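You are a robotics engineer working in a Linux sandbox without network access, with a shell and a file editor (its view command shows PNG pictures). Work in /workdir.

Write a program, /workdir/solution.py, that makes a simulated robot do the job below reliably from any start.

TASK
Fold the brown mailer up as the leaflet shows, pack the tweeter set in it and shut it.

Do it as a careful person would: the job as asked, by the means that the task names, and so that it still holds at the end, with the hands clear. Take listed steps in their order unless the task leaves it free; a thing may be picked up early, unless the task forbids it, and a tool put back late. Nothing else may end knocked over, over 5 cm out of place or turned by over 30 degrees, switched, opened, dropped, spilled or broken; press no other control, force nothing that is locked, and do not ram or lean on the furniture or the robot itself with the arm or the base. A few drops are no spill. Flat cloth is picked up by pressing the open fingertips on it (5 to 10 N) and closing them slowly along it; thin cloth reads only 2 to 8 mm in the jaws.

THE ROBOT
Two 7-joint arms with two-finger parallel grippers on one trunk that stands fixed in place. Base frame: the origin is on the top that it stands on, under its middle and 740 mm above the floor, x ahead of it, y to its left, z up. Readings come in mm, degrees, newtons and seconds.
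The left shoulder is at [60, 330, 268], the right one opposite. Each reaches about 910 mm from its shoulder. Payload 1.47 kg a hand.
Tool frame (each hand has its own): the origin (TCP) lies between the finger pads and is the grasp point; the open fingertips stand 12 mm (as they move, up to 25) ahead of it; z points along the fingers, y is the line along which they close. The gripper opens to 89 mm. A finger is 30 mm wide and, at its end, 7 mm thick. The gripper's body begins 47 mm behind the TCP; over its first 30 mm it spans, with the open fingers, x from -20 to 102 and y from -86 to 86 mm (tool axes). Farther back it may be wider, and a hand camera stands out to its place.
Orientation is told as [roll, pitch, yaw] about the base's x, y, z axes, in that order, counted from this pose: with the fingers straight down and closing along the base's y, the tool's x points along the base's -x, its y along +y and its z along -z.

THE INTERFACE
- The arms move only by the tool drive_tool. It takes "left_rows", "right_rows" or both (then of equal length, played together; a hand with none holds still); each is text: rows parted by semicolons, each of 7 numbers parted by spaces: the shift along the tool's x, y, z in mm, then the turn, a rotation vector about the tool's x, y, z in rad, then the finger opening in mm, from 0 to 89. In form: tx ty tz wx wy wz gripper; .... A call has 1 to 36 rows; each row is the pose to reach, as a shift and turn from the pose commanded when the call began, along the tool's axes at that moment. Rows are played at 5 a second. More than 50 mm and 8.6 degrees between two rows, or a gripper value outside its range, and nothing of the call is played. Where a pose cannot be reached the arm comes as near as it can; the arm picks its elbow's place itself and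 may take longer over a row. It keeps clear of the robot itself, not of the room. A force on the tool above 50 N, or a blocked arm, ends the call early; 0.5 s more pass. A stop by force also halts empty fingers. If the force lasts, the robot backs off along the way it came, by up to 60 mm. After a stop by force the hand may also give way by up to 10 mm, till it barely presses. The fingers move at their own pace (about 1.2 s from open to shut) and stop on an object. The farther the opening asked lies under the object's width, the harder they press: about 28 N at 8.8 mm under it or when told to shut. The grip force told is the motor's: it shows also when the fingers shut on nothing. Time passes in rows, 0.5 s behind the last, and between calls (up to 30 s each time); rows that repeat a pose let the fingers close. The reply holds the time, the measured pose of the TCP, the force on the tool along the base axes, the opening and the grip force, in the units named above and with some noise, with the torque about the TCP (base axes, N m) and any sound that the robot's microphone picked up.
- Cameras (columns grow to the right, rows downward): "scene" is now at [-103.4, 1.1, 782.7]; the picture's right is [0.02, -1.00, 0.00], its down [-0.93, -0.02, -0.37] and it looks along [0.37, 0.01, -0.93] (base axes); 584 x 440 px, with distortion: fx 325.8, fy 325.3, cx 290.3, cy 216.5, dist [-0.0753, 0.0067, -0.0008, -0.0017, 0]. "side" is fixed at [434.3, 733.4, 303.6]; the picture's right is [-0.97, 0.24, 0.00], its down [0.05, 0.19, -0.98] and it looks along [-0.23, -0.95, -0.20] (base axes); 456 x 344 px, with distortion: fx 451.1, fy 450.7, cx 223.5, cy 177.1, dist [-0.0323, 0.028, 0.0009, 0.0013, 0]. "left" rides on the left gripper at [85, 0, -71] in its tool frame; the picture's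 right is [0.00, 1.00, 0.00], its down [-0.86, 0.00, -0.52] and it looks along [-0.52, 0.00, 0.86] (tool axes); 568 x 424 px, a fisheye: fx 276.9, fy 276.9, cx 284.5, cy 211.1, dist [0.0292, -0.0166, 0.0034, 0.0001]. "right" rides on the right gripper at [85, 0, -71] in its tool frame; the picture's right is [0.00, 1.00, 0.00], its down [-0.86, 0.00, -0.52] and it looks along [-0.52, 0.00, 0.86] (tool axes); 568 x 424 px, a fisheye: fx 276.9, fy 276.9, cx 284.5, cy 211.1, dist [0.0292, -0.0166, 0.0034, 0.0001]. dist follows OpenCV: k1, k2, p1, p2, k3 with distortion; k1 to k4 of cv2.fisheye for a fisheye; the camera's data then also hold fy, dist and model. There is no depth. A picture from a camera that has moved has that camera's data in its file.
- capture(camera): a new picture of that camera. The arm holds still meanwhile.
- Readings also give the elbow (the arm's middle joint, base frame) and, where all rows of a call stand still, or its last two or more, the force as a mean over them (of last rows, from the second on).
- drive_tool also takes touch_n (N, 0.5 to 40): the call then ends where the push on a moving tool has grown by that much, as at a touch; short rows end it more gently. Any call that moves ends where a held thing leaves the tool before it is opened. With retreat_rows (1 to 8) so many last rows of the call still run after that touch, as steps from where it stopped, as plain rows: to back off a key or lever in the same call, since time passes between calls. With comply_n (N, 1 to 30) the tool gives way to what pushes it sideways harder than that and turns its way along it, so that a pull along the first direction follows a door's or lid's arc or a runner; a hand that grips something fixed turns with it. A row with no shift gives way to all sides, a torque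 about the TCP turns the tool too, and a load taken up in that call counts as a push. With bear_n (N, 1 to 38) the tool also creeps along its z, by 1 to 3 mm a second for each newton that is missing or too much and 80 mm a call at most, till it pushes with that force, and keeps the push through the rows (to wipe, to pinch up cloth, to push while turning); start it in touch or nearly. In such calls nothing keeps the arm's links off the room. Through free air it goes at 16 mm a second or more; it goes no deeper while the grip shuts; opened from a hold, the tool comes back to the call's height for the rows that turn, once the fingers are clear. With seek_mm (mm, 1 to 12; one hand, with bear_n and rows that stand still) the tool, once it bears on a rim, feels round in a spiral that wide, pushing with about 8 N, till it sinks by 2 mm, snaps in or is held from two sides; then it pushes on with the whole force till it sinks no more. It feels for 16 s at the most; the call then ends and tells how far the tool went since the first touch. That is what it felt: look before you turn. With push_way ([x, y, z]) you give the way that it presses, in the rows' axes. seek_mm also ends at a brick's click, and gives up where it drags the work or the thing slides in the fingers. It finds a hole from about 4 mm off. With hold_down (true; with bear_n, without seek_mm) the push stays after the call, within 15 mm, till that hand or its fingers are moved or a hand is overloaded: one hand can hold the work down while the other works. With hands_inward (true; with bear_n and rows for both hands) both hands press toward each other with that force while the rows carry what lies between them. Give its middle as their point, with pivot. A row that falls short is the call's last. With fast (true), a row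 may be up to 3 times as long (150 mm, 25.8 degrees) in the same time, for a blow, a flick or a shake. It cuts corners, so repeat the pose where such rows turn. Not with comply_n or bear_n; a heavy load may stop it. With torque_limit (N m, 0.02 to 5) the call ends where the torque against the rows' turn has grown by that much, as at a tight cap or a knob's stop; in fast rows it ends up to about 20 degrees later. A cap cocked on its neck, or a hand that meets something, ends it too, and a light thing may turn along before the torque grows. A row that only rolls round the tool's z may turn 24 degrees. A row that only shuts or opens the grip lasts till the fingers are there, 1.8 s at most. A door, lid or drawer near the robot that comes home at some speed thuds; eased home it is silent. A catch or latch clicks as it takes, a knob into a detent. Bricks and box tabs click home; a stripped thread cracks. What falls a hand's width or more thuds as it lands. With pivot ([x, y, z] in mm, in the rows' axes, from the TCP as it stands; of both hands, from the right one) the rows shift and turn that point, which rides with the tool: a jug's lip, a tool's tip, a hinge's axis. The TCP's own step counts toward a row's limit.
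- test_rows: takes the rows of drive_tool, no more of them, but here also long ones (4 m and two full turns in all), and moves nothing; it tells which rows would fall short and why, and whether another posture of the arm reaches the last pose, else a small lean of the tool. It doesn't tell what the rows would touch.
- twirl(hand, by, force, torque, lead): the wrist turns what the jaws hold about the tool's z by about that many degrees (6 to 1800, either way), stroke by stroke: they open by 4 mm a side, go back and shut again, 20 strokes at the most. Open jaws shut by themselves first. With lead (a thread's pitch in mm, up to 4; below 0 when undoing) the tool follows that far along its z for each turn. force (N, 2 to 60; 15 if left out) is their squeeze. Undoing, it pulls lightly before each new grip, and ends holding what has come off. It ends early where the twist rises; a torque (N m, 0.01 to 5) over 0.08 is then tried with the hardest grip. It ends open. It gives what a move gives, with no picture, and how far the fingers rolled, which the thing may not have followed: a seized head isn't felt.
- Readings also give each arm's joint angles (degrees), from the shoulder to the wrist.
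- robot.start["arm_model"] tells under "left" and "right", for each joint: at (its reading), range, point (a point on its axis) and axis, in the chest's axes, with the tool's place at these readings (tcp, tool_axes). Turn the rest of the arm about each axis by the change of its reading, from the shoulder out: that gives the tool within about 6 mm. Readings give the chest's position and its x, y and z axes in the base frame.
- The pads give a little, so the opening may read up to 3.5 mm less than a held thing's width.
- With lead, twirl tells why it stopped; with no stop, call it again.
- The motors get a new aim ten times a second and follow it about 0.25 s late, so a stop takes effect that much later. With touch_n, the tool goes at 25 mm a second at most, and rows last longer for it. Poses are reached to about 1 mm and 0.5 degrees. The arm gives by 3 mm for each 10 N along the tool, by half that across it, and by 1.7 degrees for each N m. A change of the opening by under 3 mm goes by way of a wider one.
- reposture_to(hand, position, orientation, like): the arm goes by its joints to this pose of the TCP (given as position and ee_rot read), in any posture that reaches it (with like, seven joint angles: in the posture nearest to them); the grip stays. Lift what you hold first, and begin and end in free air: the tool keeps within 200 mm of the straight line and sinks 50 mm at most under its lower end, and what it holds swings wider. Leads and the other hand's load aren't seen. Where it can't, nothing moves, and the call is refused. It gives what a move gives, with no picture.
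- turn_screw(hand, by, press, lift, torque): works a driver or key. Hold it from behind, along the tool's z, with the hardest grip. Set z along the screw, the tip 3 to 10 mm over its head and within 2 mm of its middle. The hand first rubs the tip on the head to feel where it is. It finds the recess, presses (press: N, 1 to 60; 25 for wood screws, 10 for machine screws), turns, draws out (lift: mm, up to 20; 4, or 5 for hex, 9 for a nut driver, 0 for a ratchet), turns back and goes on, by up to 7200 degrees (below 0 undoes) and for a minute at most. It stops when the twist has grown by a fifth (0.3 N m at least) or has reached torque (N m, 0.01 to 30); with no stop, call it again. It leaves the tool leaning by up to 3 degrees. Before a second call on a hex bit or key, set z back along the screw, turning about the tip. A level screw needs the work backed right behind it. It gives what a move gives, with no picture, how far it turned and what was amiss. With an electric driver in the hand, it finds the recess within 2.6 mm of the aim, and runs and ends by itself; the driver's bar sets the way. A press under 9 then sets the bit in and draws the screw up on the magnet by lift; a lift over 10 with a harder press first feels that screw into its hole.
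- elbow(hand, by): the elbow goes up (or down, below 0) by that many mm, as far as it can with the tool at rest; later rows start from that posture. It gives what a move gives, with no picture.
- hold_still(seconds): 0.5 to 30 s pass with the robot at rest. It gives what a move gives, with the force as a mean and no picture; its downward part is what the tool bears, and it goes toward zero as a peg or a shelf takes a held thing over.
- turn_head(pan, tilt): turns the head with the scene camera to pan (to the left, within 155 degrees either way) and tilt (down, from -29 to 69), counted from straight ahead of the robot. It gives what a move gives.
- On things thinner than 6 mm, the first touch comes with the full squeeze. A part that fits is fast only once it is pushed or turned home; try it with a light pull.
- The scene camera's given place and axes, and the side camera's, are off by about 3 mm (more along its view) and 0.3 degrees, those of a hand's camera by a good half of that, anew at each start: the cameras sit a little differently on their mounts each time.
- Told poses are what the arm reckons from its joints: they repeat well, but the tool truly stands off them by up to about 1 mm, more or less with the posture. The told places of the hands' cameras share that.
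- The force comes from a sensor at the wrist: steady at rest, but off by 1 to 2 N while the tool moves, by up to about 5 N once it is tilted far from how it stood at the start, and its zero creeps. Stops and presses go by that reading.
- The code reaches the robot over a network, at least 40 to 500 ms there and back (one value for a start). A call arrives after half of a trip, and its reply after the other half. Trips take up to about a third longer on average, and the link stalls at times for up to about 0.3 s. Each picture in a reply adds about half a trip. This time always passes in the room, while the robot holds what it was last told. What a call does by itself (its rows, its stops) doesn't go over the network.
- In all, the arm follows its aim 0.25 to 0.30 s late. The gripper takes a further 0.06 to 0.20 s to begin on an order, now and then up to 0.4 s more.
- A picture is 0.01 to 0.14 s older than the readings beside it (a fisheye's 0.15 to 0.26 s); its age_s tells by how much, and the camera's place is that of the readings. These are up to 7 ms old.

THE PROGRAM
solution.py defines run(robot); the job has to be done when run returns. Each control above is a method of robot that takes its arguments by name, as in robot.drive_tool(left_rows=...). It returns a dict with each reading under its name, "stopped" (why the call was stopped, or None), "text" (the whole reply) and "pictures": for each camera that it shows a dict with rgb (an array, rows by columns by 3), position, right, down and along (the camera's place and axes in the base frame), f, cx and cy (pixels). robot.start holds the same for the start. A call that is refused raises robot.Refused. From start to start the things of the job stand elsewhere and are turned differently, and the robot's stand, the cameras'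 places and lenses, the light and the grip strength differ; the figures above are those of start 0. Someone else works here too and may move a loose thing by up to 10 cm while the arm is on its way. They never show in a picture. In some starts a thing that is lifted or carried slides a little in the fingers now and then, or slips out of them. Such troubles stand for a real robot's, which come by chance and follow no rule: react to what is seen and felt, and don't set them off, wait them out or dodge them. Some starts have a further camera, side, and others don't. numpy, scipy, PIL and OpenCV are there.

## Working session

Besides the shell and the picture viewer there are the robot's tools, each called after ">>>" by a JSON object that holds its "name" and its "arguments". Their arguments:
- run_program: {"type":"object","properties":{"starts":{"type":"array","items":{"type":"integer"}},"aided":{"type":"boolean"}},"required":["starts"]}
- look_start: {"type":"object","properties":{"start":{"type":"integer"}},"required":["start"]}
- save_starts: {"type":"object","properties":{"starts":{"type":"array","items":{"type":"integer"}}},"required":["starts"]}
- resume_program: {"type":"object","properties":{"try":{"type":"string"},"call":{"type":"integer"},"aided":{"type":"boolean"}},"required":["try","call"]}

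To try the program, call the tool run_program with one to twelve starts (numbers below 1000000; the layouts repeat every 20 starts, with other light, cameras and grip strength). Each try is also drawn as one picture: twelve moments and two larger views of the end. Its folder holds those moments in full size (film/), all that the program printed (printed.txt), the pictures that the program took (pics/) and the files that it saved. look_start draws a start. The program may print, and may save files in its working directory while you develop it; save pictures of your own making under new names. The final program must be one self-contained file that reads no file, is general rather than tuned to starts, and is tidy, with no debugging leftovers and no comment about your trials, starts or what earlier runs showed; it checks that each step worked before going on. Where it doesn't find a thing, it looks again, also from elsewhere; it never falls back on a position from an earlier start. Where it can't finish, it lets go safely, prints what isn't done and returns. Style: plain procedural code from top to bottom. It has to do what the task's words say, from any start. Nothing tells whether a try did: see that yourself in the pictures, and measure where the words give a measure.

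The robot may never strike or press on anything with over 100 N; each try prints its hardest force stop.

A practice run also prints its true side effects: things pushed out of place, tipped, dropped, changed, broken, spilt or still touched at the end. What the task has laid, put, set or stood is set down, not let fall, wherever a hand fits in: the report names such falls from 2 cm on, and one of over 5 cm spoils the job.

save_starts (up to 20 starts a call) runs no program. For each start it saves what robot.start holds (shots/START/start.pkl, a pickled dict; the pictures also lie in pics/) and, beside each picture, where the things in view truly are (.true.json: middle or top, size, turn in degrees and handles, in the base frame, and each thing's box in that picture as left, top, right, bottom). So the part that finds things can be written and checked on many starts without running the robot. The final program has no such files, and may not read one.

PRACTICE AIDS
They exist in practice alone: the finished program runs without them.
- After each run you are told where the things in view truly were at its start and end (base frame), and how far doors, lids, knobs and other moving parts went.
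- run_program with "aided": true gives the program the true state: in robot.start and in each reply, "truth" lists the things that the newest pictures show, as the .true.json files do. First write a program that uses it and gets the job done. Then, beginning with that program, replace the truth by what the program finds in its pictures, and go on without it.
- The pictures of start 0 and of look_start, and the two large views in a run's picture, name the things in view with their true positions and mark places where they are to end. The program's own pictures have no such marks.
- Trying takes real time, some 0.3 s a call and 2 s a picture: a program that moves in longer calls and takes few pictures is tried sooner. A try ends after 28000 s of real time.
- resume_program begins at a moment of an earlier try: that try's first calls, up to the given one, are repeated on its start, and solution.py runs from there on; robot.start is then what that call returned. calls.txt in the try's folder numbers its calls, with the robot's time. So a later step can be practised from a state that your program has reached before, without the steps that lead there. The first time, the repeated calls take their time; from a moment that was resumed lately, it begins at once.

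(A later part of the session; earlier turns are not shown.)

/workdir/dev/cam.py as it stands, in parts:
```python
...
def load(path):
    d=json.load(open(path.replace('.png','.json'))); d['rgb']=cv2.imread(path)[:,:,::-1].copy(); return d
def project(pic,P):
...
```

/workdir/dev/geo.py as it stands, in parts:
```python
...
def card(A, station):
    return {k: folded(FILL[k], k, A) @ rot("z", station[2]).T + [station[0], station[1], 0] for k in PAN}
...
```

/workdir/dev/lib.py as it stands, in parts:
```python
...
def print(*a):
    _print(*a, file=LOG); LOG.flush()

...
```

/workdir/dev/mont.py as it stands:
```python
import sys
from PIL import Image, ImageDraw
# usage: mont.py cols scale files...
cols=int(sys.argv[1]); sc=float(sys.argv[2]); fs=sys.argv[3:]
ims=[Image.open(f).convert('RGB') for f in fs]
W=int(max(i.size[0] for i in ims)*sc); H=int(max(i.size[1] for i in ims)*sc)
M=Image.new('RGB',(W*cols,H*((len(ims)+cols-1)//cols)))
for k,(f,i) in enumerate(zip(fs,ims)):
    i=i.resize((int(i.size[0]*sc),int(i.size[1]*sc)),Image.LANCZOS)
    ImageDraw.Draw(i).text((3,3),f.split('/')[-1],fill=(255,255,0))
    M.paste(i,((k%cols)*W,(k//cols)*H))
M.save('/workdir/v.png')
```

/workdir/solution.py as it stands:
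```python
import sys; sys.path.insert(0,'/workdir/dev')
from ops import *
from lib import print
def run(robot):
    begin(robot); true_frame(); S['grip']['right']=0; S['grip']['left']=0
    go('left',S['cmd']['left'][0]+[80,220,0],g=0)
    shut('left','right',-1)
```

View /workdir/v.png

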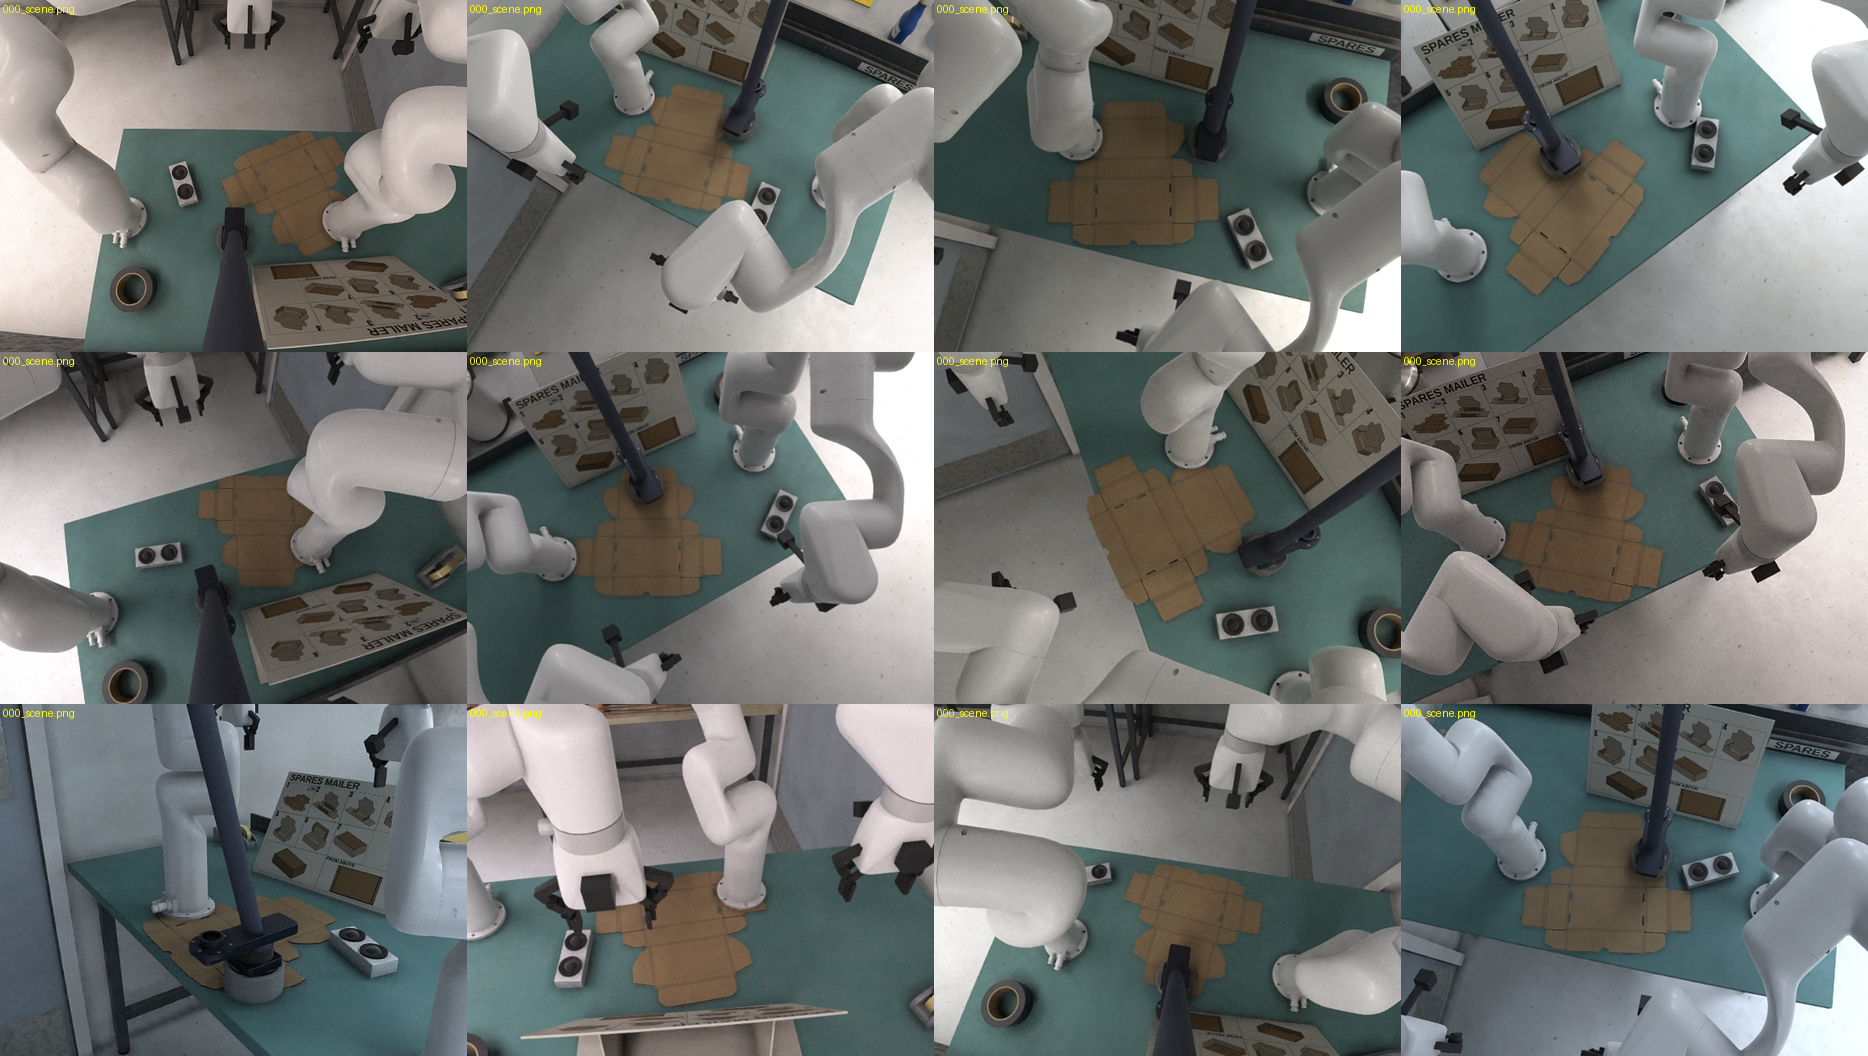

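```bash
cd /workdir; for r in 004 005 006 007 008 009 010 011 012 013; do d=$(ls -d runs/${r}_*); echo "== $d"; cat $d/solution.py | grep -v '^import\|^from\|^sys' | head -24 | cut -c1-200; (cat $d/log.txt 2>/dev/null || cat $d/printed.txt) | grep -v repose | cut -c1-170 | head -12; done 2>&1 | head -230
```

```text
== runs/004_start17
def run(robot):
    begin(robot); true_frame()
    Rl=tool([-0.3,-0.25,-1],[0,-1,0]); Rr=tool([0,0,-1],[-1,0,0])
    drive({'left':[(None,None,0)]*3,'right':[(None,None,0)]*3})
    repose('left',*at([60,10,200],Rl)[:2])
    repose('right',*at([-50,-130,200],Rr)[:2])
    snap('side'); snap('left'); snap('right');snap('scene')
    go('left',*at([60,10,15],Rl)); rep('above')
    go('left',*at([60,10,-5],Rl),touch_n=3,mm=2); rep('touch')
    r=go('left',bear_n=10,hold_down=True); rep('bear'); print(r['text'])
    go('right',*at([-50,-123,12],Rr)); rep('above')
    go('right',*at([-50,-123,-5],Rr),touch_n=2,mm=1); rep('touch')
    z=Loc(measured('right')[0])[2]-tip(0)
    go('right',*at([-50,-123,z+1],Rr)); rep('up')
    go('right',*at([-50,-108,z+1],Rr),touch_n=3,mm=1); rep('push')
    snap('side'); snap('left'); snap('right')
    y=Loc(measured('right')[0])[1]
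    r0=-56.5-(y+7)
    for a in (5,10,15,20,30,45,60,75,90):
        t=np.radians(a)
        go('right',*at([-50,-56.5-7-r0*np.cos(t),z+1+min(r0*np.sin(t),35)],Rr),mm=3); rep('arc %d'%a)
    snap('side'); snap('left'); snap('right')
    go('right',*at([-50,-123,35],Rr),mm=10); rep('back')
    note(robot.hold_still(seconds=5)); rep('wait')
 above  L tip=[60.1 10.3 15.2] F=[ 0.3  0.  -0.4] R tip=[ -49.8 -129.5  200.4] F=[-0.7 -0.1 -0.3] | M=[239.0, -21.0, 2.0] 84 tilt0  | 
  stopped: stopped in row 6 (left hand): the force on the tool changed by as much as was asked; the commanded pose now lies on the row's line, as far along as the tool go
 touch  L tip=[59.9 10.   7.6] F=[-0.5 -0.2  0.8] R tip=[ -49.8 -129.5  200.3] F=[-0.5 -0.1 -0.2] | M=[240.0, -22.0, 2.0] 84 tilt0  | 
 bear  L tip=[59.6  9.8  6.7] F=[ 2.4 -0.1  6.2] R tip=[ -49.8 -129.5  200.3] F=[-0.4 -0.2 -0.1] | M=[240.0, -22.0, 2.0] 84 tilt0  | 
t: 16.8
left_position: [230.6, 46.6, 29.3]
left_ee_rot: [17.2, 12.8, 178.1]
left_wrist_force: [0.4, 2.4, 6.2]
left_still pressing with: 10
left_ft_torque: [0.04, 0.12, -0.04]
left_grip_width: 0.0
left_gripper_force: 22.6
== runs/005_start17
def trial(name,R,g,off,press,push,arc=True):
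    # off: the working corner of the finger in tool axes, from the fingertips' middle
    print('=====',name)
    H=['right']
    go('right',*at([-50,-118,20],R,g,off)); sync('right')
    go('right',*at([-50,-118,-8],R,g,off),touch_n=2,mm=1); rep('touch',H)
    cur=lambda: Loc(S['cmd']['right'][0]+R@(np.array([0,0,tip(g)])+off))
    z=cur()[2]; print('z',z)
    go('right',*at([-50,-118,z-press],R,g,off)); rep('press',H)
    for y in (-112,-110,-109,-108,-107,-106,-105,-104,-103):
        r=go('right',*at([-50,y,z-press],R,g,off),mm=2); rep('y %g'%y,H)
        if V([0,-1,0])@r['right_wrist_force']>push: break
    snap('left')
    r0=-56.5-y
    for a in (2,4,7,10,15,20):
        t=np.radians(a)
        go('right',*at([-50,-56.5-r0*np.cos(t),z-press+r0*np.sin(t)],R,g,off),mm=2); rep('arc %d'%a,H)
    snap('left')
    go('right',*at([-50,-125,25],R,g,off)); rep('back',H)
def run(robot):
    begin(robot); true_frame()
    Rl=tool([-0.3,-0.25,-1],[0,-1,0]); Rr=tool([0,0,-1],[-1,0,0])
    drive({'left':[(None,None,0)]*3,'right':[(None,None,0)]*3})
    repose('left',*at([60,10,200],Rl)[:2])
  stopped: stopped in row 11 (left hand): the force on the tool changed
 hold  L tip=[59.3  9.7  6.4] F=[ 4.6  1.8 13.6] R tip=[ -49.7 -130.   200. ] F=[-0.5 -0.3 -0.1] | M=[239.0, -21.0, 2.0] 84 tilt0  | 
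===== closed vertical
  stopped: stopped in row 22 (right hand): the force on the tool change
 touch  R tip=[ -50.1 -125.     0.4] F=[-0.5 -0.3  0.1] | M=[239.0, -21.0, 2.0] 84 tilt0  | 
z 0.4299508100932954
 press  R tip=[ -50.1 -125.     0.4] F=[-0.6 -0.3 -0.1] | M=[239.0, -21.0, 2.0] 84 tilt0  | 
 y -112  R tip=[ -49.8 -119.9    0.4] F=[-0.3 -1.5  1.8] | M=[239.0, -21.0, 2.0] 84 tilt0  | 
 y -110  R tip=[ -50.1 -118.1    0.5] F=[-0.6 -2.   2.1] | M=[239.0, -21.0, 2.0] 84 tilt0  | 
 y -109  R tip=[ -49.9 -116.7    0.5] F=[-1.4 -2.8  2.4] | M=[239.0, -21.0, 2.0] 84 tilt0  | 
 y -108  R tip=[ -50.3 -115.8    0.3] F=[-1.1 -2.8  2.1] | M=[238.0, -22.0, 2.0] 84 tilt0  | 
 y -107  R tip=[ -50.4 -115.6    0.3] F=[-2.2 -3.6  2.2] | M=[238.0, -22.0, 2.0] 84 tilt0  | 
== runs/006_start4
def run(robot):
    begin(robot); true_frame()
    H=['left']
    Rr=tool([0,-0.25,-1],[0,-1,0]); Rl=tool([-0.3,1,-0.5],[0,0,1])
    drive({'left':[(None,None,0)]*3,'right':[(None,None,80)]*3})
    repose('right',*at([-40,25,150],Rr)[:2])
    hold('right',[-40,25,5],Rr,20,80); rep('hold'); true_frame()
    Rl=tool([0,1,-0.45],[0,0,1])
    off=[15,0,0]   # upper corner of the fingertips
    repose('left',*at([70,-140,120],Rl,0,off)[:2])
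    go('left',*at([70,-125,-6],Rl,0,off)); still(); rep('below',H)
    go('left',*at([70,-103,-6],Rl,0,off),mm=5); still(); rep('under',H)
    def to(a,r=45):
        t=np.radians(a)
        go('left',*at([70,-56.5-r*np.cos(t)-1.5*np.sin(t),1.5+r*np.sin(t)-1.5*np.cos(t)],Rl,0,off),mm=5); still(); rep('a=%g'%a,H)
    for a in (2,5,10,15,20,30,20,15,10,5,0,15,30,45): to(a)
    snap('side'); snap('left'); snap('right')
    for a in (60,45,35,25,15,30,45,60,75,90,75,60,50,40,30): to(a)
    note(robot.hold_still(seconds=10)); still(); rep('wait',H)
    snap('side'); snap('left'); snap('right')
  stopped: stopped in row 10 (right hand): the force on the tool change
 hold  L tip=[ 203.2 -150.8  289. ] F=[ 0.  -0.1  0. ] R tip=[-39.1  24.9   6.5] F=[-1.3  1.7 16.7] | M=[279.0, -168.0, 2.0] 80 tilt0  | 
== runs/007_start4
def run(robot):
    begin(robot); true_frame()
    H=['left']
    Rr=tool([0.25,0,-1],[0,-1,0]); Rl=tool([-0.3,1,-0.5],[0,0,1])
    drive({'left':[(None,None,0)]*3,'right':[(None,None,0)]*3})
    repose('right',*at([-40,10,150],Rr)[:2])
    hold('right',[-40,10,5],Rr,15,0); rep('hold'); true_frame()
    Rl=tool([-0.6,1,-0.55],[0,0,1])
    off=[15,0,0]   # upper corner of the fingertips
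    print(natural('left',*at([120,-140,150],Rl,0,off)[:2]))
    for RR in (tool([-0.2,0.3,-1],[0,-1,0]),):
        repose('left',*at([200,-140,200],RR,0,off)[:2])
    go('left',*at([120,-140,120],Rl,0,off)); print(joints('left'))
    go('left',*at([70,-125,-6],Rl,0,off)); still(); rep('below',H)
    go('left',*at([70,-103,-6],Rl,0,off),mm=5); still(); rep('under',H)
    def to(a,r=45):
        t=np.radians(a)
        go('left',*at([70,-56.5-r*np.cos(t)-1.5*np.sin(t),1.5+r*np.sin(t)-1.5*np.cos(t)],Rl,0,off),mm=5); still(); rep('a=%g'%a,H)
    for a in (2,5,10,15,20,30,20,15,10,5,0,15,30,45): to(a)
    snap('side'); snap('left'); snap('right')
    for a in (60,45,35,25,15,30,45,60,75,90,75,60,50,40,30): to(a)
    note(robot.hold_still(seconds=10)); still(); rep('wait',H)
    snap('side'); snap('left'); snap('right')
  stopped: stopped in row 12 (right hand): the force on the tool change
 hold  L tip=[ 203.2 -150.8  289. ] F=[ 0.  -0.2  0.2] R tip=[-39.7   9.7   3.6] F=[-4.5  1.9 14.9] | M=[279.0, -168.0, 2.0] 80 tilt0  | 
(array([  20.3,   63.5,   11.3,   49.1,   37.9,  112.1, -129.4]), 9.525297464577353e-06)
[  14.8   67.5   24.2   50.1   27.4  107.1 -127.5]
 below  L tip=[  73.3 -131.2  -19.3] F=[1.5 1.  1.1] | M=[280.0, -168.0, 2.0] 80 tilt0  | 
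 under  L tip=[  73.2 -108.8  -19.3] F=[1.3 0.7 0.8] | M=[280.0, -168.0, 2.0] 80 tilt0  | 
 a=2  L tip=[  72.9 -107.3  -12.8] F=[ 2.  -1.3 -0.7] | M=[279.0, -168.0, 2.0] 80 tilt0 FW=6.6 | 
 a=5  L tip=[  73.3 -107.   -10.1] F=[ 1.8  0.6 -2.5] | M=[279.0, -168.0, 2.0] 80 tilt0 FW=9.2 | 
 a=10  L tip=[  73.  -106.7   -7.2] F=[ 1.9  0.5 -3.5] | M=[279.0, -168.0, 2.0] 80 tilt0 FW=12.3 | 
 a=15  L tip=[  73.2 -106.    -2.6] F=[ 2.7 -0.5 -3.9] | M=[280.0, -168.0, 2.0] 80 tilt0 FW=15.8 BW=0.5 | 
 a=20  L tip=[  72.9 -105.     0.6] F=[ 2.8 -0.2 -4. ] | M=[280.0, -168.0, 2.0] 80 tilt0 FW=19.7 BW=0.5 | 
 a=30  L tip=[  73.3 -101.8    8.1] F=[ 3.1 -1.1 -4.6] | M=[279.0, -167.0, 3.0] 80 tilt1 FW=27.3 BW=0.6 lbe=0.5 lo=0.5 | 
== runs/008_start17
X=-25
def trial(name,R,g,off,press,push):
    print('=====',name)
    H=['right']; true_frame()
    go('right',*at([X,-118,20],R,g,off)); sync('right')
    go('right',*at([X,-118,-8],R,g,off),touch_n=2,mm=1)
    cur=lambda: Loc(S['cmd']['right'][0]+R@(np.array([0,0,tip(g)])+off))
    z=cur()[2]; r=still(); f0=np.array(r['right_wrist_force']); print('z',z)
    def line(tag):
        r=S['last']; p,Rm=measured('right')
        print(tag,Loc(p+Rm@(np.array([0,0,tip(g)])+off)),S['M'][1].T@(r['right_wrist_force']-f0),angles())
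    for y in (-112,-110.5,-109.5,-108.5,-107.5,-106.5,-105.5,-104.5,-103.5):
        r=go('right',*at([X,y,z-press],R,g,off),mm=2); line('y %g'%y)
        if V([0,-1,0])@(r['right_wrist_force']-f0)>push: break
    r0=-56.5-y
    for a in (1.5,3,4.5,7,10,15):
        t=np.radians(a)
        go('right',*at([X,-56.5-r0*np.cos(t),z-press+r0*np.sin(t)],R,g,off),mm=2); line('arc %g'%a)
    snap('left')
    go('right',*at([X,-125,25],R,g,off)); line('back')
def run(robot):
    begin(robot); true_frame()
    Rl=tool([-0.35,-0.3,-1],[1,-0.3,0]); Rr=tool([0,0,-1],[-1,0,0])
    Rl=tool([-0.4,-0.15,-1],[0,-1,0])
  stopped: stopped in row 11 (left hand): the force on the tool changed
  !! off left [-0.  -0.5  7.5] t: 19.7 | left_position: [189.2, -32.4, 27.2] | left_ee_rot: [22.2, 7.4, 176.8] | left_wrist_force: [-2.3, 8.6, 26.2] | left_ft_torque: [0.
 hold  L tip=[-25.6  45.    4.9] F=[ 8.3  3.2 26.2] R tip=[ -25.1 -149.8  199.9] F=[-0.1 -0.2 -0.1] | M=[240.0, -21.0, 2.0] 84 tilt0  | 
===== closed vertical
  stopped: stopped in row 22 (right hand): the force on the tool change
  !! off left [ 0.1 -0.8  8.3] t: 28.5 | left_position: [189.3, -32.7, 28.0] | left_ee_rot: [22.3, 7.4, 176.8] | left_wrist_force: [-0.6, 1.0, 4.0] | left_mean force: [-0
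z 0.5262119979269038
y -112 [ -24.5 -112.6    0.5] [-0.1 -0.3  0.1] M=[240.0, -22.0, 2.0] 84 tilt0 
y -110.5 [ -24.9 -111.2    0.6] [ 0.3 -0.6  0.1] M=[240.0, -22.0, 2.0] 84 tilt0 
y -109.5 [ -25.  -110.2    0.5] [ 0.1 -0.6 -0.1] M=[240.0, -22.0, 2.0] 84 tilt0 
y -108.5 [ -24.8 -109.3    0.8] [-0.6 -1.7 -0.1] M=[239.0, -22.0, 2.0] 84 tilt0 
y -107.5 [ -24.6 -109.     0.9] [ 0.1 -2.5 -0.3] M=[239.0, -22.0, 2.0] 84 tilt0 
== runs/009_start17
X=-55
def run(robot):
    begin(robot); true_frame()
    drive({'left':[(None,None,0)]*3,'right':[(None,None,0)]*3})
    # portrait of the right gripper
    Rv=axes([0,-1,0.0],[0,0,1])
    repose('right',[430,-200,200],down(180))
    repose('left',[430,100,200],axes([0,-1,-0.2],[0,0,1])); go('left',R=axes([0,-1,0.45],[0,0,1]),p=[430,-20,260]); snap('left')
    go('right',R=down(90)); snap('left'); go('right',g=89); still('right',6); snap('left'); go('right',g=0)
    go('left',[430,150,250],axes([0,-1,-0.5],[0,0,1]))
    Rl=tool([-0.45,0,-1],[0,-1,0]); Rr=tool([0,0,-1],[-1,0,0])
    repose('left',*at([55,15,200],Rl)[:2])
    repose('right',*at([X,-150,200],Rr)[:2])
    hold('left',[45,12,5],Rl,30); rep('hold'); true_frame()
    sy=np.sign((Rr[:,1]@V([0,1,0]))); off=np.array([0,7*sy,0]); R=Rr
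    go('right',*at([X,-118,20],R,0,off)); sync('right')
    go('right',*at([X,-118,-8],R,0,off),touch_n=2,mm=1)
    z=Loc(S['cmd']['right'][0])[2]-tip(0); r=still('right'); f0=np.array(r['right_wrist_force']); print('z',z)
    def line(tag):
        r=S['last']; p,Rm=measured('right')
        print(tag,Loc(p+Rm@(np.array([0,0,tip(0)])+off)),S['M'][1].T@(r['right_wrist_force']-f0),S['M'][1].T@(r['left_wrist_force']),angles())
    for y in (-110.5,-109.5,-108.5,-107.5,-106.5,-105.5,-104.5,-103.5):
        r=go('right',*at([X,y,z+0.1],R,0,off),mm=2); line('y %g'%y)
        if V([0,-1,0])@(r['right_wrist_force']-f0)>7: break
  stopped: stopped in row 10 (left hand): the force on the tool changed
 hold  L tip=[44.4 11.8  3.2] F=[ 7.9  6.3 31.5] R tip=[ -55.  -149.9  199.4] F=[-0.6 -0.4 -0.3] | M=[240.0, -21.0, 2.0] 84 tilt0  | 
  stopped: stopped in row 22 (right hand): the force on the tool change
z 0.6421407686933769
y -110.5 [ -55.  -110.7    0.9] [-0.2 -0.1 -0.1] [ 6.   5.  28.5] M=[240.0, -22.0, 2.0] 84 tilt0 
y -109.5 [ -55.1 -109.8    0.8] [-0.3 -1.1  0.1] [ 6.1  4.8 28.5] M=[240.0, -22.0, 2.0] 84 tilt0 
y -108.5 [ -54.9 -109.5    0.9] [ 0.4 -2.9 -0.2] [ 5.9  4.9 28.4] M=[240.0, -22.0, 2.0] 84 tilt0 
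y -107.5 [ -54.8 -109.     1.2] [ 1.  -5.1 -0.3] [ 5.9  4.6 28.3] M=[240.0, -22.0, 2.0] 84 tilt0 FW=0.7
y -106.5 [ -54.8 -108.9    1.1] [ 0.8 -5.3  0.7] [ 5.8  4.7 28.3] M=[240.0, -22.0, 2.0] 84 tilt0 FW=0.6
y -105.5 [ -54.9 -108.7    1.1] [-0.6 -7.   0.4] [ 5.9  4.8 28.2] M=[240.0, -22.0, 2.0] 84 tilt0 FW=0.5
y -104.5 [ -55.2 -108.6    1.3] [-0.7 -8.2  0. ] [ 5.8  4.6 28.1] M=[239.0, -22.0, 2.0] 84 tilt0 FW=0.6
arc 3 [ -55.6 -108.1    3.7] [-0.6 -7.6 -1.1] [ 5.6  4.8 28.4] M=[239.0, -22.0, 2.0] 84 tilt0 FW=2.9
== runs/010_start17
X=-45
def FW(): return S['truth']['brown mailer front wall']['now']
def run(robot):
    begin(robot); true_frame()
    drive({'left':[(None,None,0)]*3,'right':[(None,None,0)]*3})
    Rl=tool([-0.45,0,-1],[0,-1,0]); Rr=tool([0,0,-1],[-1,0,0])
    repose('left',*at([55,15,200],Rl)[:2])
    repose('right',*at([X,-150,200],Rr)[:2])
    hold('left',[45,12,5],Rl,30); rep('hold'); true_frame()
    sy=np.sign((Rr[:,1]@V([0,1,0])))
    def line(tag):
        r=S['last']; p,Rm=measured('right')
        print(tag,Loc(p+Rm@(np.array([0,0,tip(g)])+off)),S['M'][1].T@(r['right_wrist_force']-f0),S['M'][1].T@(r['left_wrist_force']),angles())
    for name,g,lean,push,follow in [('back',0,0,14,0),('pad',40,6,12,0),('back follow',0,0,14,1),('pad follow',40,6,14,1)]:
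        print('=====',name); true_frame()
        off=np.array([0,7*sy,0]) if g==0 else np.array([0,-g/2*sy,0])
        RR=lambda l: tool([0,np.tan(np.radians(l)),-1],[-1,0,0])
        R=RR(lean)
        go('right',*at([X,-116,20],R,g,off)); sync('right')
        go('right',*at([X,-116,-8],R,g,off),touch_n=2,mm=1)
        z=Loc(S['cmd']['right'][0]+R@(np.array([0,0,tip(g)])+off))[2]-0.5; r=still('right'); f0=np.array(r['right_wrist_force']); print('z',z)
        for y in (-109,-107,-105,-104,-103,-102,-101,-100,-99):
```

```bash
cd /workdir; for r in 011 012 013; do d=$(ls -d runs/${r}_*); echo "== $d"; cat $d/solution.py | grep -v '^import\|^from\|^sys' | head -30 | cut -c1-200; (cat $d/log.txt 2>/dev/null || cat $d/printed.txt) | grep -v repose | cut -c1-150 | head -16; done 2>&1 | head -130; cat runs/014_start7/log.txt | cut -c1-200 | head -30
```

```text
== runs/011_start16
def drag(h,p,xdir,shift,turn,n,g=89):
    true_frame()
    R=tool([0,0,-1],xdir)
    go(h,S['cmd'][h][0]*[1,1,0]+[0,0,150])
    repose(h,*at([*p,150],R,g)[:2])
    go(h,*at([*p,15],R,g)); sync(h)
    go(h,*at([*p,-5],R,g),touch_n=3,mm=2)
    p0=S['cmd'][h][0]
    drive({h:[(None,None,None)]*4},bear_n=n)
    p0=S['cmd'][h][0]
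    r=go(h,p0+[*shift,0],rot('z',turn)@R,bear_n=n,mm=6,deg=2); rep('drag %s %s n=%g'%(shift,turn,n),[h]); print(r[h+'_ft_torque'])
    exp=(p0+[*shift,0])+rot('z',turn)@(S['M'][0]-p0); print('   expected',exp[:2],np.degrees(np.arctan2(S['M'][1][1,0],S['M'][1][0,0]))+turn)
    go(h,S['cmd'][h][0]+[0,0,60]); sync(h)
def run(robot):
    begin(robot); true_frame()
    go('left',[300,400,330])
    go('right',[300,-100,330])
    drag('right',[20,165],[-0.3,1,0],[0,-120],0,5)
    drag('right',[0,165],[-0.3,1,0],[0,0],25,5)
    drag('right',[0,165],[-0.7,1,0],[0,0],25,12)
    drag('right',[0,84],[-1,0,0],[40,-40],25,5)
    drag('right',[0,0],[-1,-0.3,0],[0,0],15,5)
    true_frame()
    go('right',[300,-250,330]); 
    R=axes([0,0,-1],[1,0,0]); 
    for p in ([0,60],[0,170]):
        repose('left',W([*p,230])-[40,0,0],R); snap('left')
  stopped: stopped in row 8 (right hand): the force on the tool changed
 drag [0, -120] 0 n=5  R tip=[137.8 161.    2.7] F=[-3.   0.1  4.8] | M=[87.0, 104.0, 2.0] -94 tilt0 rbe=0.5 | 
[0.01, 0.07, -0.07]
   expected [87. 49.] -88.0
  stopped: stopped in row 8 (right hand): the force on the tool changed
 drag [0, 0] 25 n=5  R tip=[ -1.6 166.1   3. ] F=[-1.2  0.3  4.7] | M=[87.0, 102.0, 2.0] -94 tilt0 rbe=0.6 | 
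[-0.13, 0.0, -0.1]
   expected [97.5 33.3] -69.0
  stopped: stopped in row 8 (right hand): the force on the tool changed
 drag [0, 0] 25 n=12  R tip=[ -5.1 166.    1.6] F=[-1.7 -0.3 10.8] | M=[88.0, 101.0, 2.0] -93 tilt0 rbe=0.5 | 
[-0.04, 0.06, -0.27]
   expected [97.5 31.4] -69.0
  stopped: stopped in row 2 (right hand): the held thing left the tool;
  stopped: stopped in row 8 (right hand): the force on the tool changed
 drag [40, -40] 25 n=5  R tip=[ 36.6 126.    3.2] F=[-2.3 -1.6  4.9] | M=[103.0, 85.0, 2.0] -92 tilt0 rbe=0.5 | 
[-0.07, 0.06, -0.07]
== runs/012_start4
def drag2(pl,pr,shift,turn,n):
    true_frame()
    P={'left':W([*pl,3]),'right':W([*pr,3])}
    R=vert(0,(8,0))
    drive({h:[tipat(P[h]+[0,0,60],R),tipat(P[h]+[0,0,10],R)] for h in HANDS})
    for h in HANDS: sync(h)
    for h in HANDS: go(h,*tipat(P[h]+[0,0,-5],R),touch_n=2,mm=2)
    drive({h:[(None,None,None)]*4 for h in HANDS},bear_n=n); rep('pressed')
    c=S['M'][0]; p0={h:S['cmd'][h][0].copy() for h in HANDS}; t0={h:p0[h]+R[:,2]*tip(0) for h in HANDS}
    ways={h:[tipat(c+np.r_[shift,0]*u+rot('z',turn*u)@(t0[h]-c),R) for u in np.linspace(0,1,21)[1:]] for h in HANDS}
    drive(ways,bear_n=n); rep('drag %s %s n=%g'%(shift,turn,n))
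    print('   expected',c[:2]+shift,S['M'] and np.degrees(np.arctan2(S['M'][1][1,0],S['M'][1][0,0]))+turn)
    drive({h:[(S['cmd'][h][0]+[0,0,60],None,None)] for h in HANDS})
    for h in HANDS: sync(h)
def run(robot):
    begin(robot); true_frame(); go_home()
    drag2([125,0],[-60,0],[-30,60],0,4)
    drag2([125,0],[-90,0],[0,0],-25,4)
    drag2([120,80],[-120,-80],[0,0],-25,4)
    drag2([120,80],[-120,-80],[0,0],25,8)
    drag2([120,80],[-120,-80],[0,0],25,2)
  stopped: stopped in row 6 (left hand): the force on the tool changed 
  stopped: stopped in row 6 (right hand): the force on the tool changed
 pressed  L tip=[124.8  -0.3   4.9] F=[1.6 1.5 5.1] R tip=[-60.   -0.4   5.4] F=[-0.1 -0.3  2.9] | M=[279.0, -168.0, 2.0] 80 tilt0  | 
 drag [-30, 60] 0 n=4  L tip=[180.   40.6   5. ] F=[0.6 0.5 2. ] R tip=[-6.5 39.8  5.5] F=[-1.3 -1.2  3.4] | M=[268.0, -128.0, 2.0] 83 tilt0  | 
   expected [ 249. -108.] 80.0
  stopped: stopped in row 6 (left hand): the force on the tool changed 
  stopped: stopped in row 6 (right hand): the force on the tool changed
 pressed  L tip=[124.9  -0.3   5. ] F=[1.4 1.6 5.1] R tip=[-89.5  -0.1   5.5] F=[-0.7  1.   3.4] | M=[268.0, -128.0, 2.0] 83 tilt0  | 
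 drag [0, 0] -25 n=4  L tip=[113.4 -53.3   4.9] F=[0.6 1.4 4.2] R tip=[-81.6  37.3   5.5] F=[-1.  -1.   2.7] | M=[274.0, -126.0, 2.0] 73 tilt0  | 
   expected [ 268. -128.] 58.0
  stopped: stopped in row 6 (left hand): the force on the tool changed 
  stopped: stopped in row 6 (right hand): the force on the tool changed
 pressed  L tip=[119.6  79.7   5.1] F=[0.8 1.3 3.8] R tip=[-118.8  -79.9    5.4] F=[-0.7  1.2  3.8] | M=[275.0, -126.0, 2.0] 73 tilt0  | 
 drag [0, 0] -25 n=4  L tip=[142.7  22.    5. ] F=[-0.7  1.9  4.1] R tip=[-141.5  -22.4    5.7] F=[-0.2 -1.5  2.8] | M=[278.0, -124.0, 2.0] 57 tilt0  
   expected [ 274. -126.] 48.0
  stopped: stopped in row 6 (left hand): the force on the tool changed 
== runs/013_start4
def drag2(pl,pr,shift,turn,n,g,lean=(0,0),hands=HANDS):
    true_frame()
    P={'left':W([*pl,3]),'right':W([*pr,3])}
    R=vert(0,lean)
    drive({h:[tipat(P[h]+[0,0,60],R,g),tipat(P[h]+[0,0,12+g/2*abs(np.sin(np.radians(lean[1])))],R,g)] for h in hands})
    for h in hands: drive({h:[(None,None,None)]*4}); sync(h)
    for h in hands: go(h,*tipat(P[h]+[0,0,-5],R,g),touch_n=2,mm=2)
    drive({h:[(None,None,None)]*8 for h in hands},bear_n=n); rep('pressed',hands)
    c=S['M'][0]; p0={h:S['cmd'][h][0].copy() for h in hands}; t0={h:p0[h]+R[:,2]*tip(g) for h in hands}
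    ways={h:[tipat(c+np.r_[shift,0]*u+rot('z',turn*u)@(t0[h]-c),R,g) for u in np.linspace(0,1,21)[1:]] for h in hands}
    drive(ways,bear_n=n); rep('drag %s %s n=%g g=%g'%(shift,turn,n,g),hands)
    print('   expected',c[:2]+shift,S['M'] and np.degrees(np.arctan2(S['M'][1][1,0],S['M'][1][0,0]))+turn)
    drive({h:[(S['cmd'][h][0]+[0,0,60],None,None)] for h in hands})
    for h in hands: sync(h)
def run(robot):
    begin(robot); true_frame(); go_home()
    drag2([0,0],[0,0],[0,40],0,6,40,hands=['right'])
    drag2([0,0],[0,0],[-30,0],0,6,0,hands=['right'])
    drag2([0,0],[0,0],[0,-30],0,15,0,hands=['right'])
    drag2([0,0],[0,0],[0,30],0,15,89,hands=['right'])
    drag2([120,80],[-120,-80],[0,0],-25,6,20)
    drag2([120,80],[-120,-80],[0,0],-25,15,0)
  stopped: stopped in row 8 (right hand): the force on the tool changed
 pressed  R tip=[ 0.7 -0.4  3.4] F=[-1.8 -0.2  5.6] | M=[279.0, -168.0, 2.0] 80 tilt0  | 
 drag [0, 40] 0 n=6 g=40  R tip=[39.6  6.7  3.6] F=[-2.8  0.1  6.7] | M=[281.0, -154.0, 2.0] 80 tilt0  | 
   expected [ 279. -128.] 80.0
  stopped: stopped in row 8 (right hand): the force on the tool changed
 pressed  R tip=[ 0.6 -0.4  3.4] F=[-1.9  1.8  6.7] | M=[281.0, -154.0, 2.0] 80 tilt0  | 
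 drag [-30, 0] 0 n=6 g=0  R tip=[-5.2 29.5  3.4] F=[-1.1 -1.5  5.4] | M=[270.0, -152.0, 2.0] 80 tilt0  | 
   expected [ 251. -154.] 80.0
  stopped: stopped in row 8 (right hand): the force on the tool changed
 pressed  R tip=[ 0.8 -0.7  3. ] F=[-2.2  3.6 14.7] | M=[271.0, -151.0, 2.0] 80 tilt0  | 
 drag [0, -30] 0 n=15 g=0  R tip=[-25.3  -8.    3.1] F=[ 4.4  4.8 16.6] | M=[276.0, -165.0, 2.0] 80 tilt0  | 
   expected [ 270. -182.] 80.0
  stopped: stopped in row 8 (right hand): the force on the tool changed
 pressed  R tip=[ 0.9 -0.6  3.3] F=[-1.7  4.2 15. ] | M=[276.0, -165.0, 2.0] 80 tilt0  | 
  stopped: stopped in row 15 (right hand): the force on the tool passed
 drag [0, 30] 0 n=15 g=89  R tip=[17.2  1.9  3.4] F=[-0.7  0.5  1.8] | M=[276.0, -155.0, 2.0] 80 tilt0 lo=0.8 | 
repose right [ 22.5 -44.3   0.1 148.3   0.1  76.   22.6] [ 22.8 -44.4  -0.2 148.5  -0.1  75.8  22.6] [ 0.4  0.1 -0.7] None
repose left [ 22.5 -44.3   0.1 148.3   0.1  76.   22.6] [ 21.6 -44.4   0.7 148.4   0.6  75.9  21.8] [ 0.2  0.  -0.3] None
  !! off right [  1.1 -51.6  -4. ] [] ['right hand out of reach, approached as far as the arm can: row 13 (row 13: the arm would meet the other arm; short by 11.0 mm and 0.0 degrees)']
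gap (3.6, 'body') [301.1   8.4 196. ] [299.9 110.3 195.8]
t: 16.0
left_position: [299.9, 110.3, 195.8]
left_ee_rot: [1.3, -0.5, -179.3]
left_wrist_force: [1.8, 27.8, -1.3]
left_ft_torque: [-1.02, 0.0, -0.01]
left_grip_width: 0.0
left_gripper_force: 16.5
left_joint angles: [26.9, -27.7, 13.8, 148.0, 8.9, 58.9, 35.3]
left_elbow: [-26.9, 360.1, 551.1]
right_p
  !! off right [  1.1 -51.5  -4. ] [] []
  !! off right [-2.  10.9  9. ] [] []
  !! off right [ 0.2  6.9 11. ] [] []
  !! off right [ 0.2  6.9 10.9] [] []
  stopped: stopped in row 11 (left hand): the force on the tool changed
  stopped: stopped in row 23 (right hand): the force on the tool change
{'left': np.float64(0.39016082512378536), 'right': np.float64(0.9311941104377042)}
 down  L tip=[162.1 -76.3   0.8] F=[-0.3 -0.3  0. ] R tip=[-162.2  -62.5    7.6] F=[-0.3 -0.1 -0.3] | M=[246.0, -151.0, 2.0] 79 tilt0  | 
  stopped: stopped in row 14 (left hand): the force on the tool changed
 clamp  L tip=[153.3 -76.7   2.4] F=[-0.4 -0.9  2.1] R tip=[-153.9  -62.3    7.7] F=[-0.6 -0.  -0.1] | M=[246.0, -152.0, 2.0] 79 tilt0  | 
 clamped  L tip=[153.5 -76.3   2.3] F=[-0.5 -1.1  2.4] R tip=[-154.   -62.2    7.7] F=[-0.3  0.1 -0.3] | M=[246.0, -152.0, 2.0] 79 tilt0  | 
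 moved  L tip=[154.  -80.5   1.9] F=[0.1 1.2 3.9] R tip=[-151.6  -47.1    8.6] F=[-0.3 -1.6  2.9] | M=[256.0, -139.0, 2.0] 66 tilt0 FW=-1 rfe=-0.8 lo=-1 lt=1.1 | 
 moved  L tip=[151.5 -95.1   0.9] F=[-0.1 -0.2  0.4] R tip=[-151.6  -44.2    8.4] F=[ 0.1 -1.7  3.5] | M=[256.0, -118.0, 3.0] 52 tilt0 FW=-0.7 rfe=-3.4 lt=1.3 | 
 left it  L tip=[160.4 -95.  101.1] F=[-0.1 -0.1 -0.1] R tip=[-159.7  -44.6  107.5] F=[-0.2 -0.  -0.4] | M=[254.0, -120.0, 2.0] 51 tilt0 rfe=-0.6 lo=-0.6 lt=1.3 | 
  stopped: stopped in row 10 (left hand): the force on the tool changed
  stopped: stopped in row 11 (right hand): the force on the tool change
```

```bash
cd /workdir; cat > dev/t4.py <<'E'
import sys; sys.path.insert(0,'dev')
from cam import *; import geo
for s in range(20):
    T={t['name']:t for t in json.load(open('shots/%d/pics/000_scene.true.json'%s))['things']}
    m=T['brown mailer']; o='%2d'%s
    for c in ('scene','left','right'):
        p=load('shots/%d/pics/000_%s.png'%(s,c)); rgb=cv2.GaussianBlur(p['rgb'].astype(np.float32),(0,0),0.8)
        f=(rgb[...,0]-rgb[...,2])/(rgb.sum(2)+30); g=(rgb[...,0]-rgb[...,1])/(rgb.sum(2)+30)
        P=np.vstack(list(geo.card({},(*m['centre'][:2],m['yaw'])).values())); uv=project(p,P).round().astype(int)
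        ok=(uv[:,0]>0)&(uv[:,1]>0)&(uv[:,0]<f.shape[1])&(uv[:,1]<f.shape[0]); uv=uv[ok]
        if len(uv)<300: o+=' |'+' '*44; continue
        v=f[uv[:,1],uv[:,0]]; w=g[uv[:,1],uv[:,0]]; k=v>0.6*np.percentile(v,90)
        teal=g<-0.06; neu=(~teal)&(f<0.5*np.median(v[k]))&(rgb.sum(2)>200)
        o+=' | card %.2f %.2f/%.2f teal %.2f/%.2f neu %.2f/%.2f'%(np.percentile(v[k],5),np.median(v[k]),np.median(w[k]),np.median(f[teal]),np.median(g[teal]),np.median(f[neu]),np.median(g[neu]))
    print(o, T.get('tweeter set',{}).get('yaw'))
E
python3 dev/t4.py; python3 dev/mont.py 3 1.0 shots/7/pics/000_left.png shots/15/pics/000_right.png shots/19/pics/000_left.png $(ls runs/032_start7/pics/*.png | tail -3)
```

```text
 0 | card 0.14 0.17/0.08 teal -0.05/-0.07 neu 0.03/0.02 | card 0.14 0.17/0.08 teal -0.04/-0.07 neu 0.04/0.02 | card 0.10 0.14/0.06 teal -0.08/-0.09 neu 0.01/0.00 -160.0
 1 | card 0.12 0.14/0.07 teal -0.07/-0.08 neu 0.01/0.00 | card 0.08 0.10/0.03 teal -0.11/-0.11 neu -0.03/-0.03 | card 0.12 0.16/0.08 teal -0.06/-0.08 neu 0.02/0.01 -177.0
 2 | card 0.12 0.14/0.06 teal -0.07/-0.08 neu 0.01/0.00 | card 0.11 0.15/0.06 teal -0.05/-0.08 neu 0.02/0.01 | card 0.12 0.16/0.07 teal -0.06/-0.08 neu 0.03/0.01 36.0
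 3 | card 0.10 0.13/0.05 teal -0.08/-0.09 neu -0.00/-0.00 | card 0.08 0.11/0.03 teal -0.10/-0.11 neu -0.02/-0.02 | card 0.11 0.15/0.07 teal -0.06/-0.09 neu 0.02/0.00 -46.0
 4 | card 0.09 0.12/0.05 teal -0.10/-0.09 neu -0.02/-0.01 | card 0.11 0.14/0.06 teal -0.08/-0.08 neu -0.00/0.00 | card 0.11 0.13/0.06 teal -0.09/-0.10 neu -0.01/-0.01 138.0
 5 | card 0.12 0.14/0.07 teal -0.07/-0.08 neu 0.01/0.01 | card 0.13 0.15/0.07 teal -0.06/-0.07 neu 0.02/0.01 | card 0.11 0.13/0.06 teal -0.08/-0.09 neu 0.00/0.00 -99.0
 6 | card 0.11 0.14/0.06 teal -0.08/-0.08 neu 0.00/0.00 |                                             | card 0.13 0.15/0.08 teal -0.07/-0.08 neu 0.01/0.01 -170.0
 7 | card 0.12 0.15/0.07 teal -0.06/-0.08 neu 0.02/0.01 | card 0.10 0.12/0.05 teal -0.09/-0.09 neu -0.01/-0.01 | card 0.10 0.13/0.05 teal -0.09/-0.10 neu -0.01/-0.01 65.0
 8 | card 0.11 0.13/0.06 teal -0.08/-0.08 neu 0.01/0.01 | card 0.10 0.13/0.06 teal -0.08/-0.08 neu 0.00/0.00 | card 0.11 0.13/0.06 teal -0.08/-0.09 neu 0.00/0.00 -55.0
 9 | card 0.10 0.13/0.06 teal -0.09/-0.09 neu -0.01/-0.00 | card 0.10 0.12/0.06 teal -0.09/-0.08 neu -0.01/-0.00 | card 0.08 0.10/0.04 teal -0.11/-0.11 neu -0.03/-0.02 138.0
10 | card 0.13 0.15/0.07 teal -0.06/-0.08 neu 0.02/0.01 | card 0.12 0.15/0.07 teal -0.05/-0.07 neu 0.02/0.01 | card 0.12 0.13/0.06 teal -0.09/-0.09 neu 0.00/-0.00 167.0
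11 | card 0.13 0.15/0.08 teal -0.06/-0.07 neu 0.02/0.02 | card 0.12 0.15/0.07 teal -0.06/-0.07 neu 0.02/0.01 | card 0.11 0.15/0.07 teal -0.07/-0.08 neu 0.02/0.01 5.0
12 | card 0.10 0.13/0.06 teal -0.08/-0.08 neu -0.00/-0.00 |                                             | card 0.10 0.12/0.05 teal -0.10/-0.10 neu -0.01/-0.01 147.0
13 | card 0.13 0.16/0.08 teal -0.05/-0.07 neu 0.03/0.02 | card 0.11 0.15/0.07 teal -0.04/-0.07 neu 0.04/0.02 | card 0.01 0.01/0.01 teal -0.05/-0.07 neu -0.00/-0.00 95.0
14 | card 0.08 0.10/0.04 teal -0.11/-0.10 neu -0.03/-0.01 | card 0.10 0.12/0.05 teal -0.09/-0.09 neu -0.02/-0.01 | card 0.12 0.13/0.06 teal -0.08/-0.09 neu -0.00/0.00 -177.0
15 | card 0.07 0.09/0.03 teal -0.12/-0.11 neu -0.04/-0.02 | card 0.08 0.10/0.03 teal -0.12/-0.11 neu -0.04/-0.03 | card 0.09 0.11/0.04 teal -0.11/-0.10 neu -0.01/-0.01 -104.0
16 | card 0.12 0.15/0.08 teal -0.07/-0.08 neu 0.02/0.02 | card 0.13 0.15/0.08 teal -0.07/-0.08 neu 0.02/0.01 | card 0.13 0.14/0.07 teal -0.08/-0.08 neu 0.02/0.01 -6.0
17 | card 0.12 0.14/0.06 teal -0.07/-0.08 neu 0.01/0.00 | card 0.12 0.14/0.06 teal -0.07/-0.08 neu 0.01/0.00 | card 0.13 0.16/0.08 teal -0.06/-0.08 neu 0.03/0.02 -68.0
18 | card 0.11 0.14/0.06 teal -0.08/-0.09 neu 0.01/0.00 | card 0.10 0.13/0.05 teal -0.09/-0.09 neu -0.01/-0.01 | card 0.10 0.13/0.06 teal -0.08/-0.09 neu -0.00/-0.01 127.0
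19 | card 0.08 0.09/0.04 teal -0.12/-0.10 neu -0.04/-0.02 |                                             |                                             118.0
```

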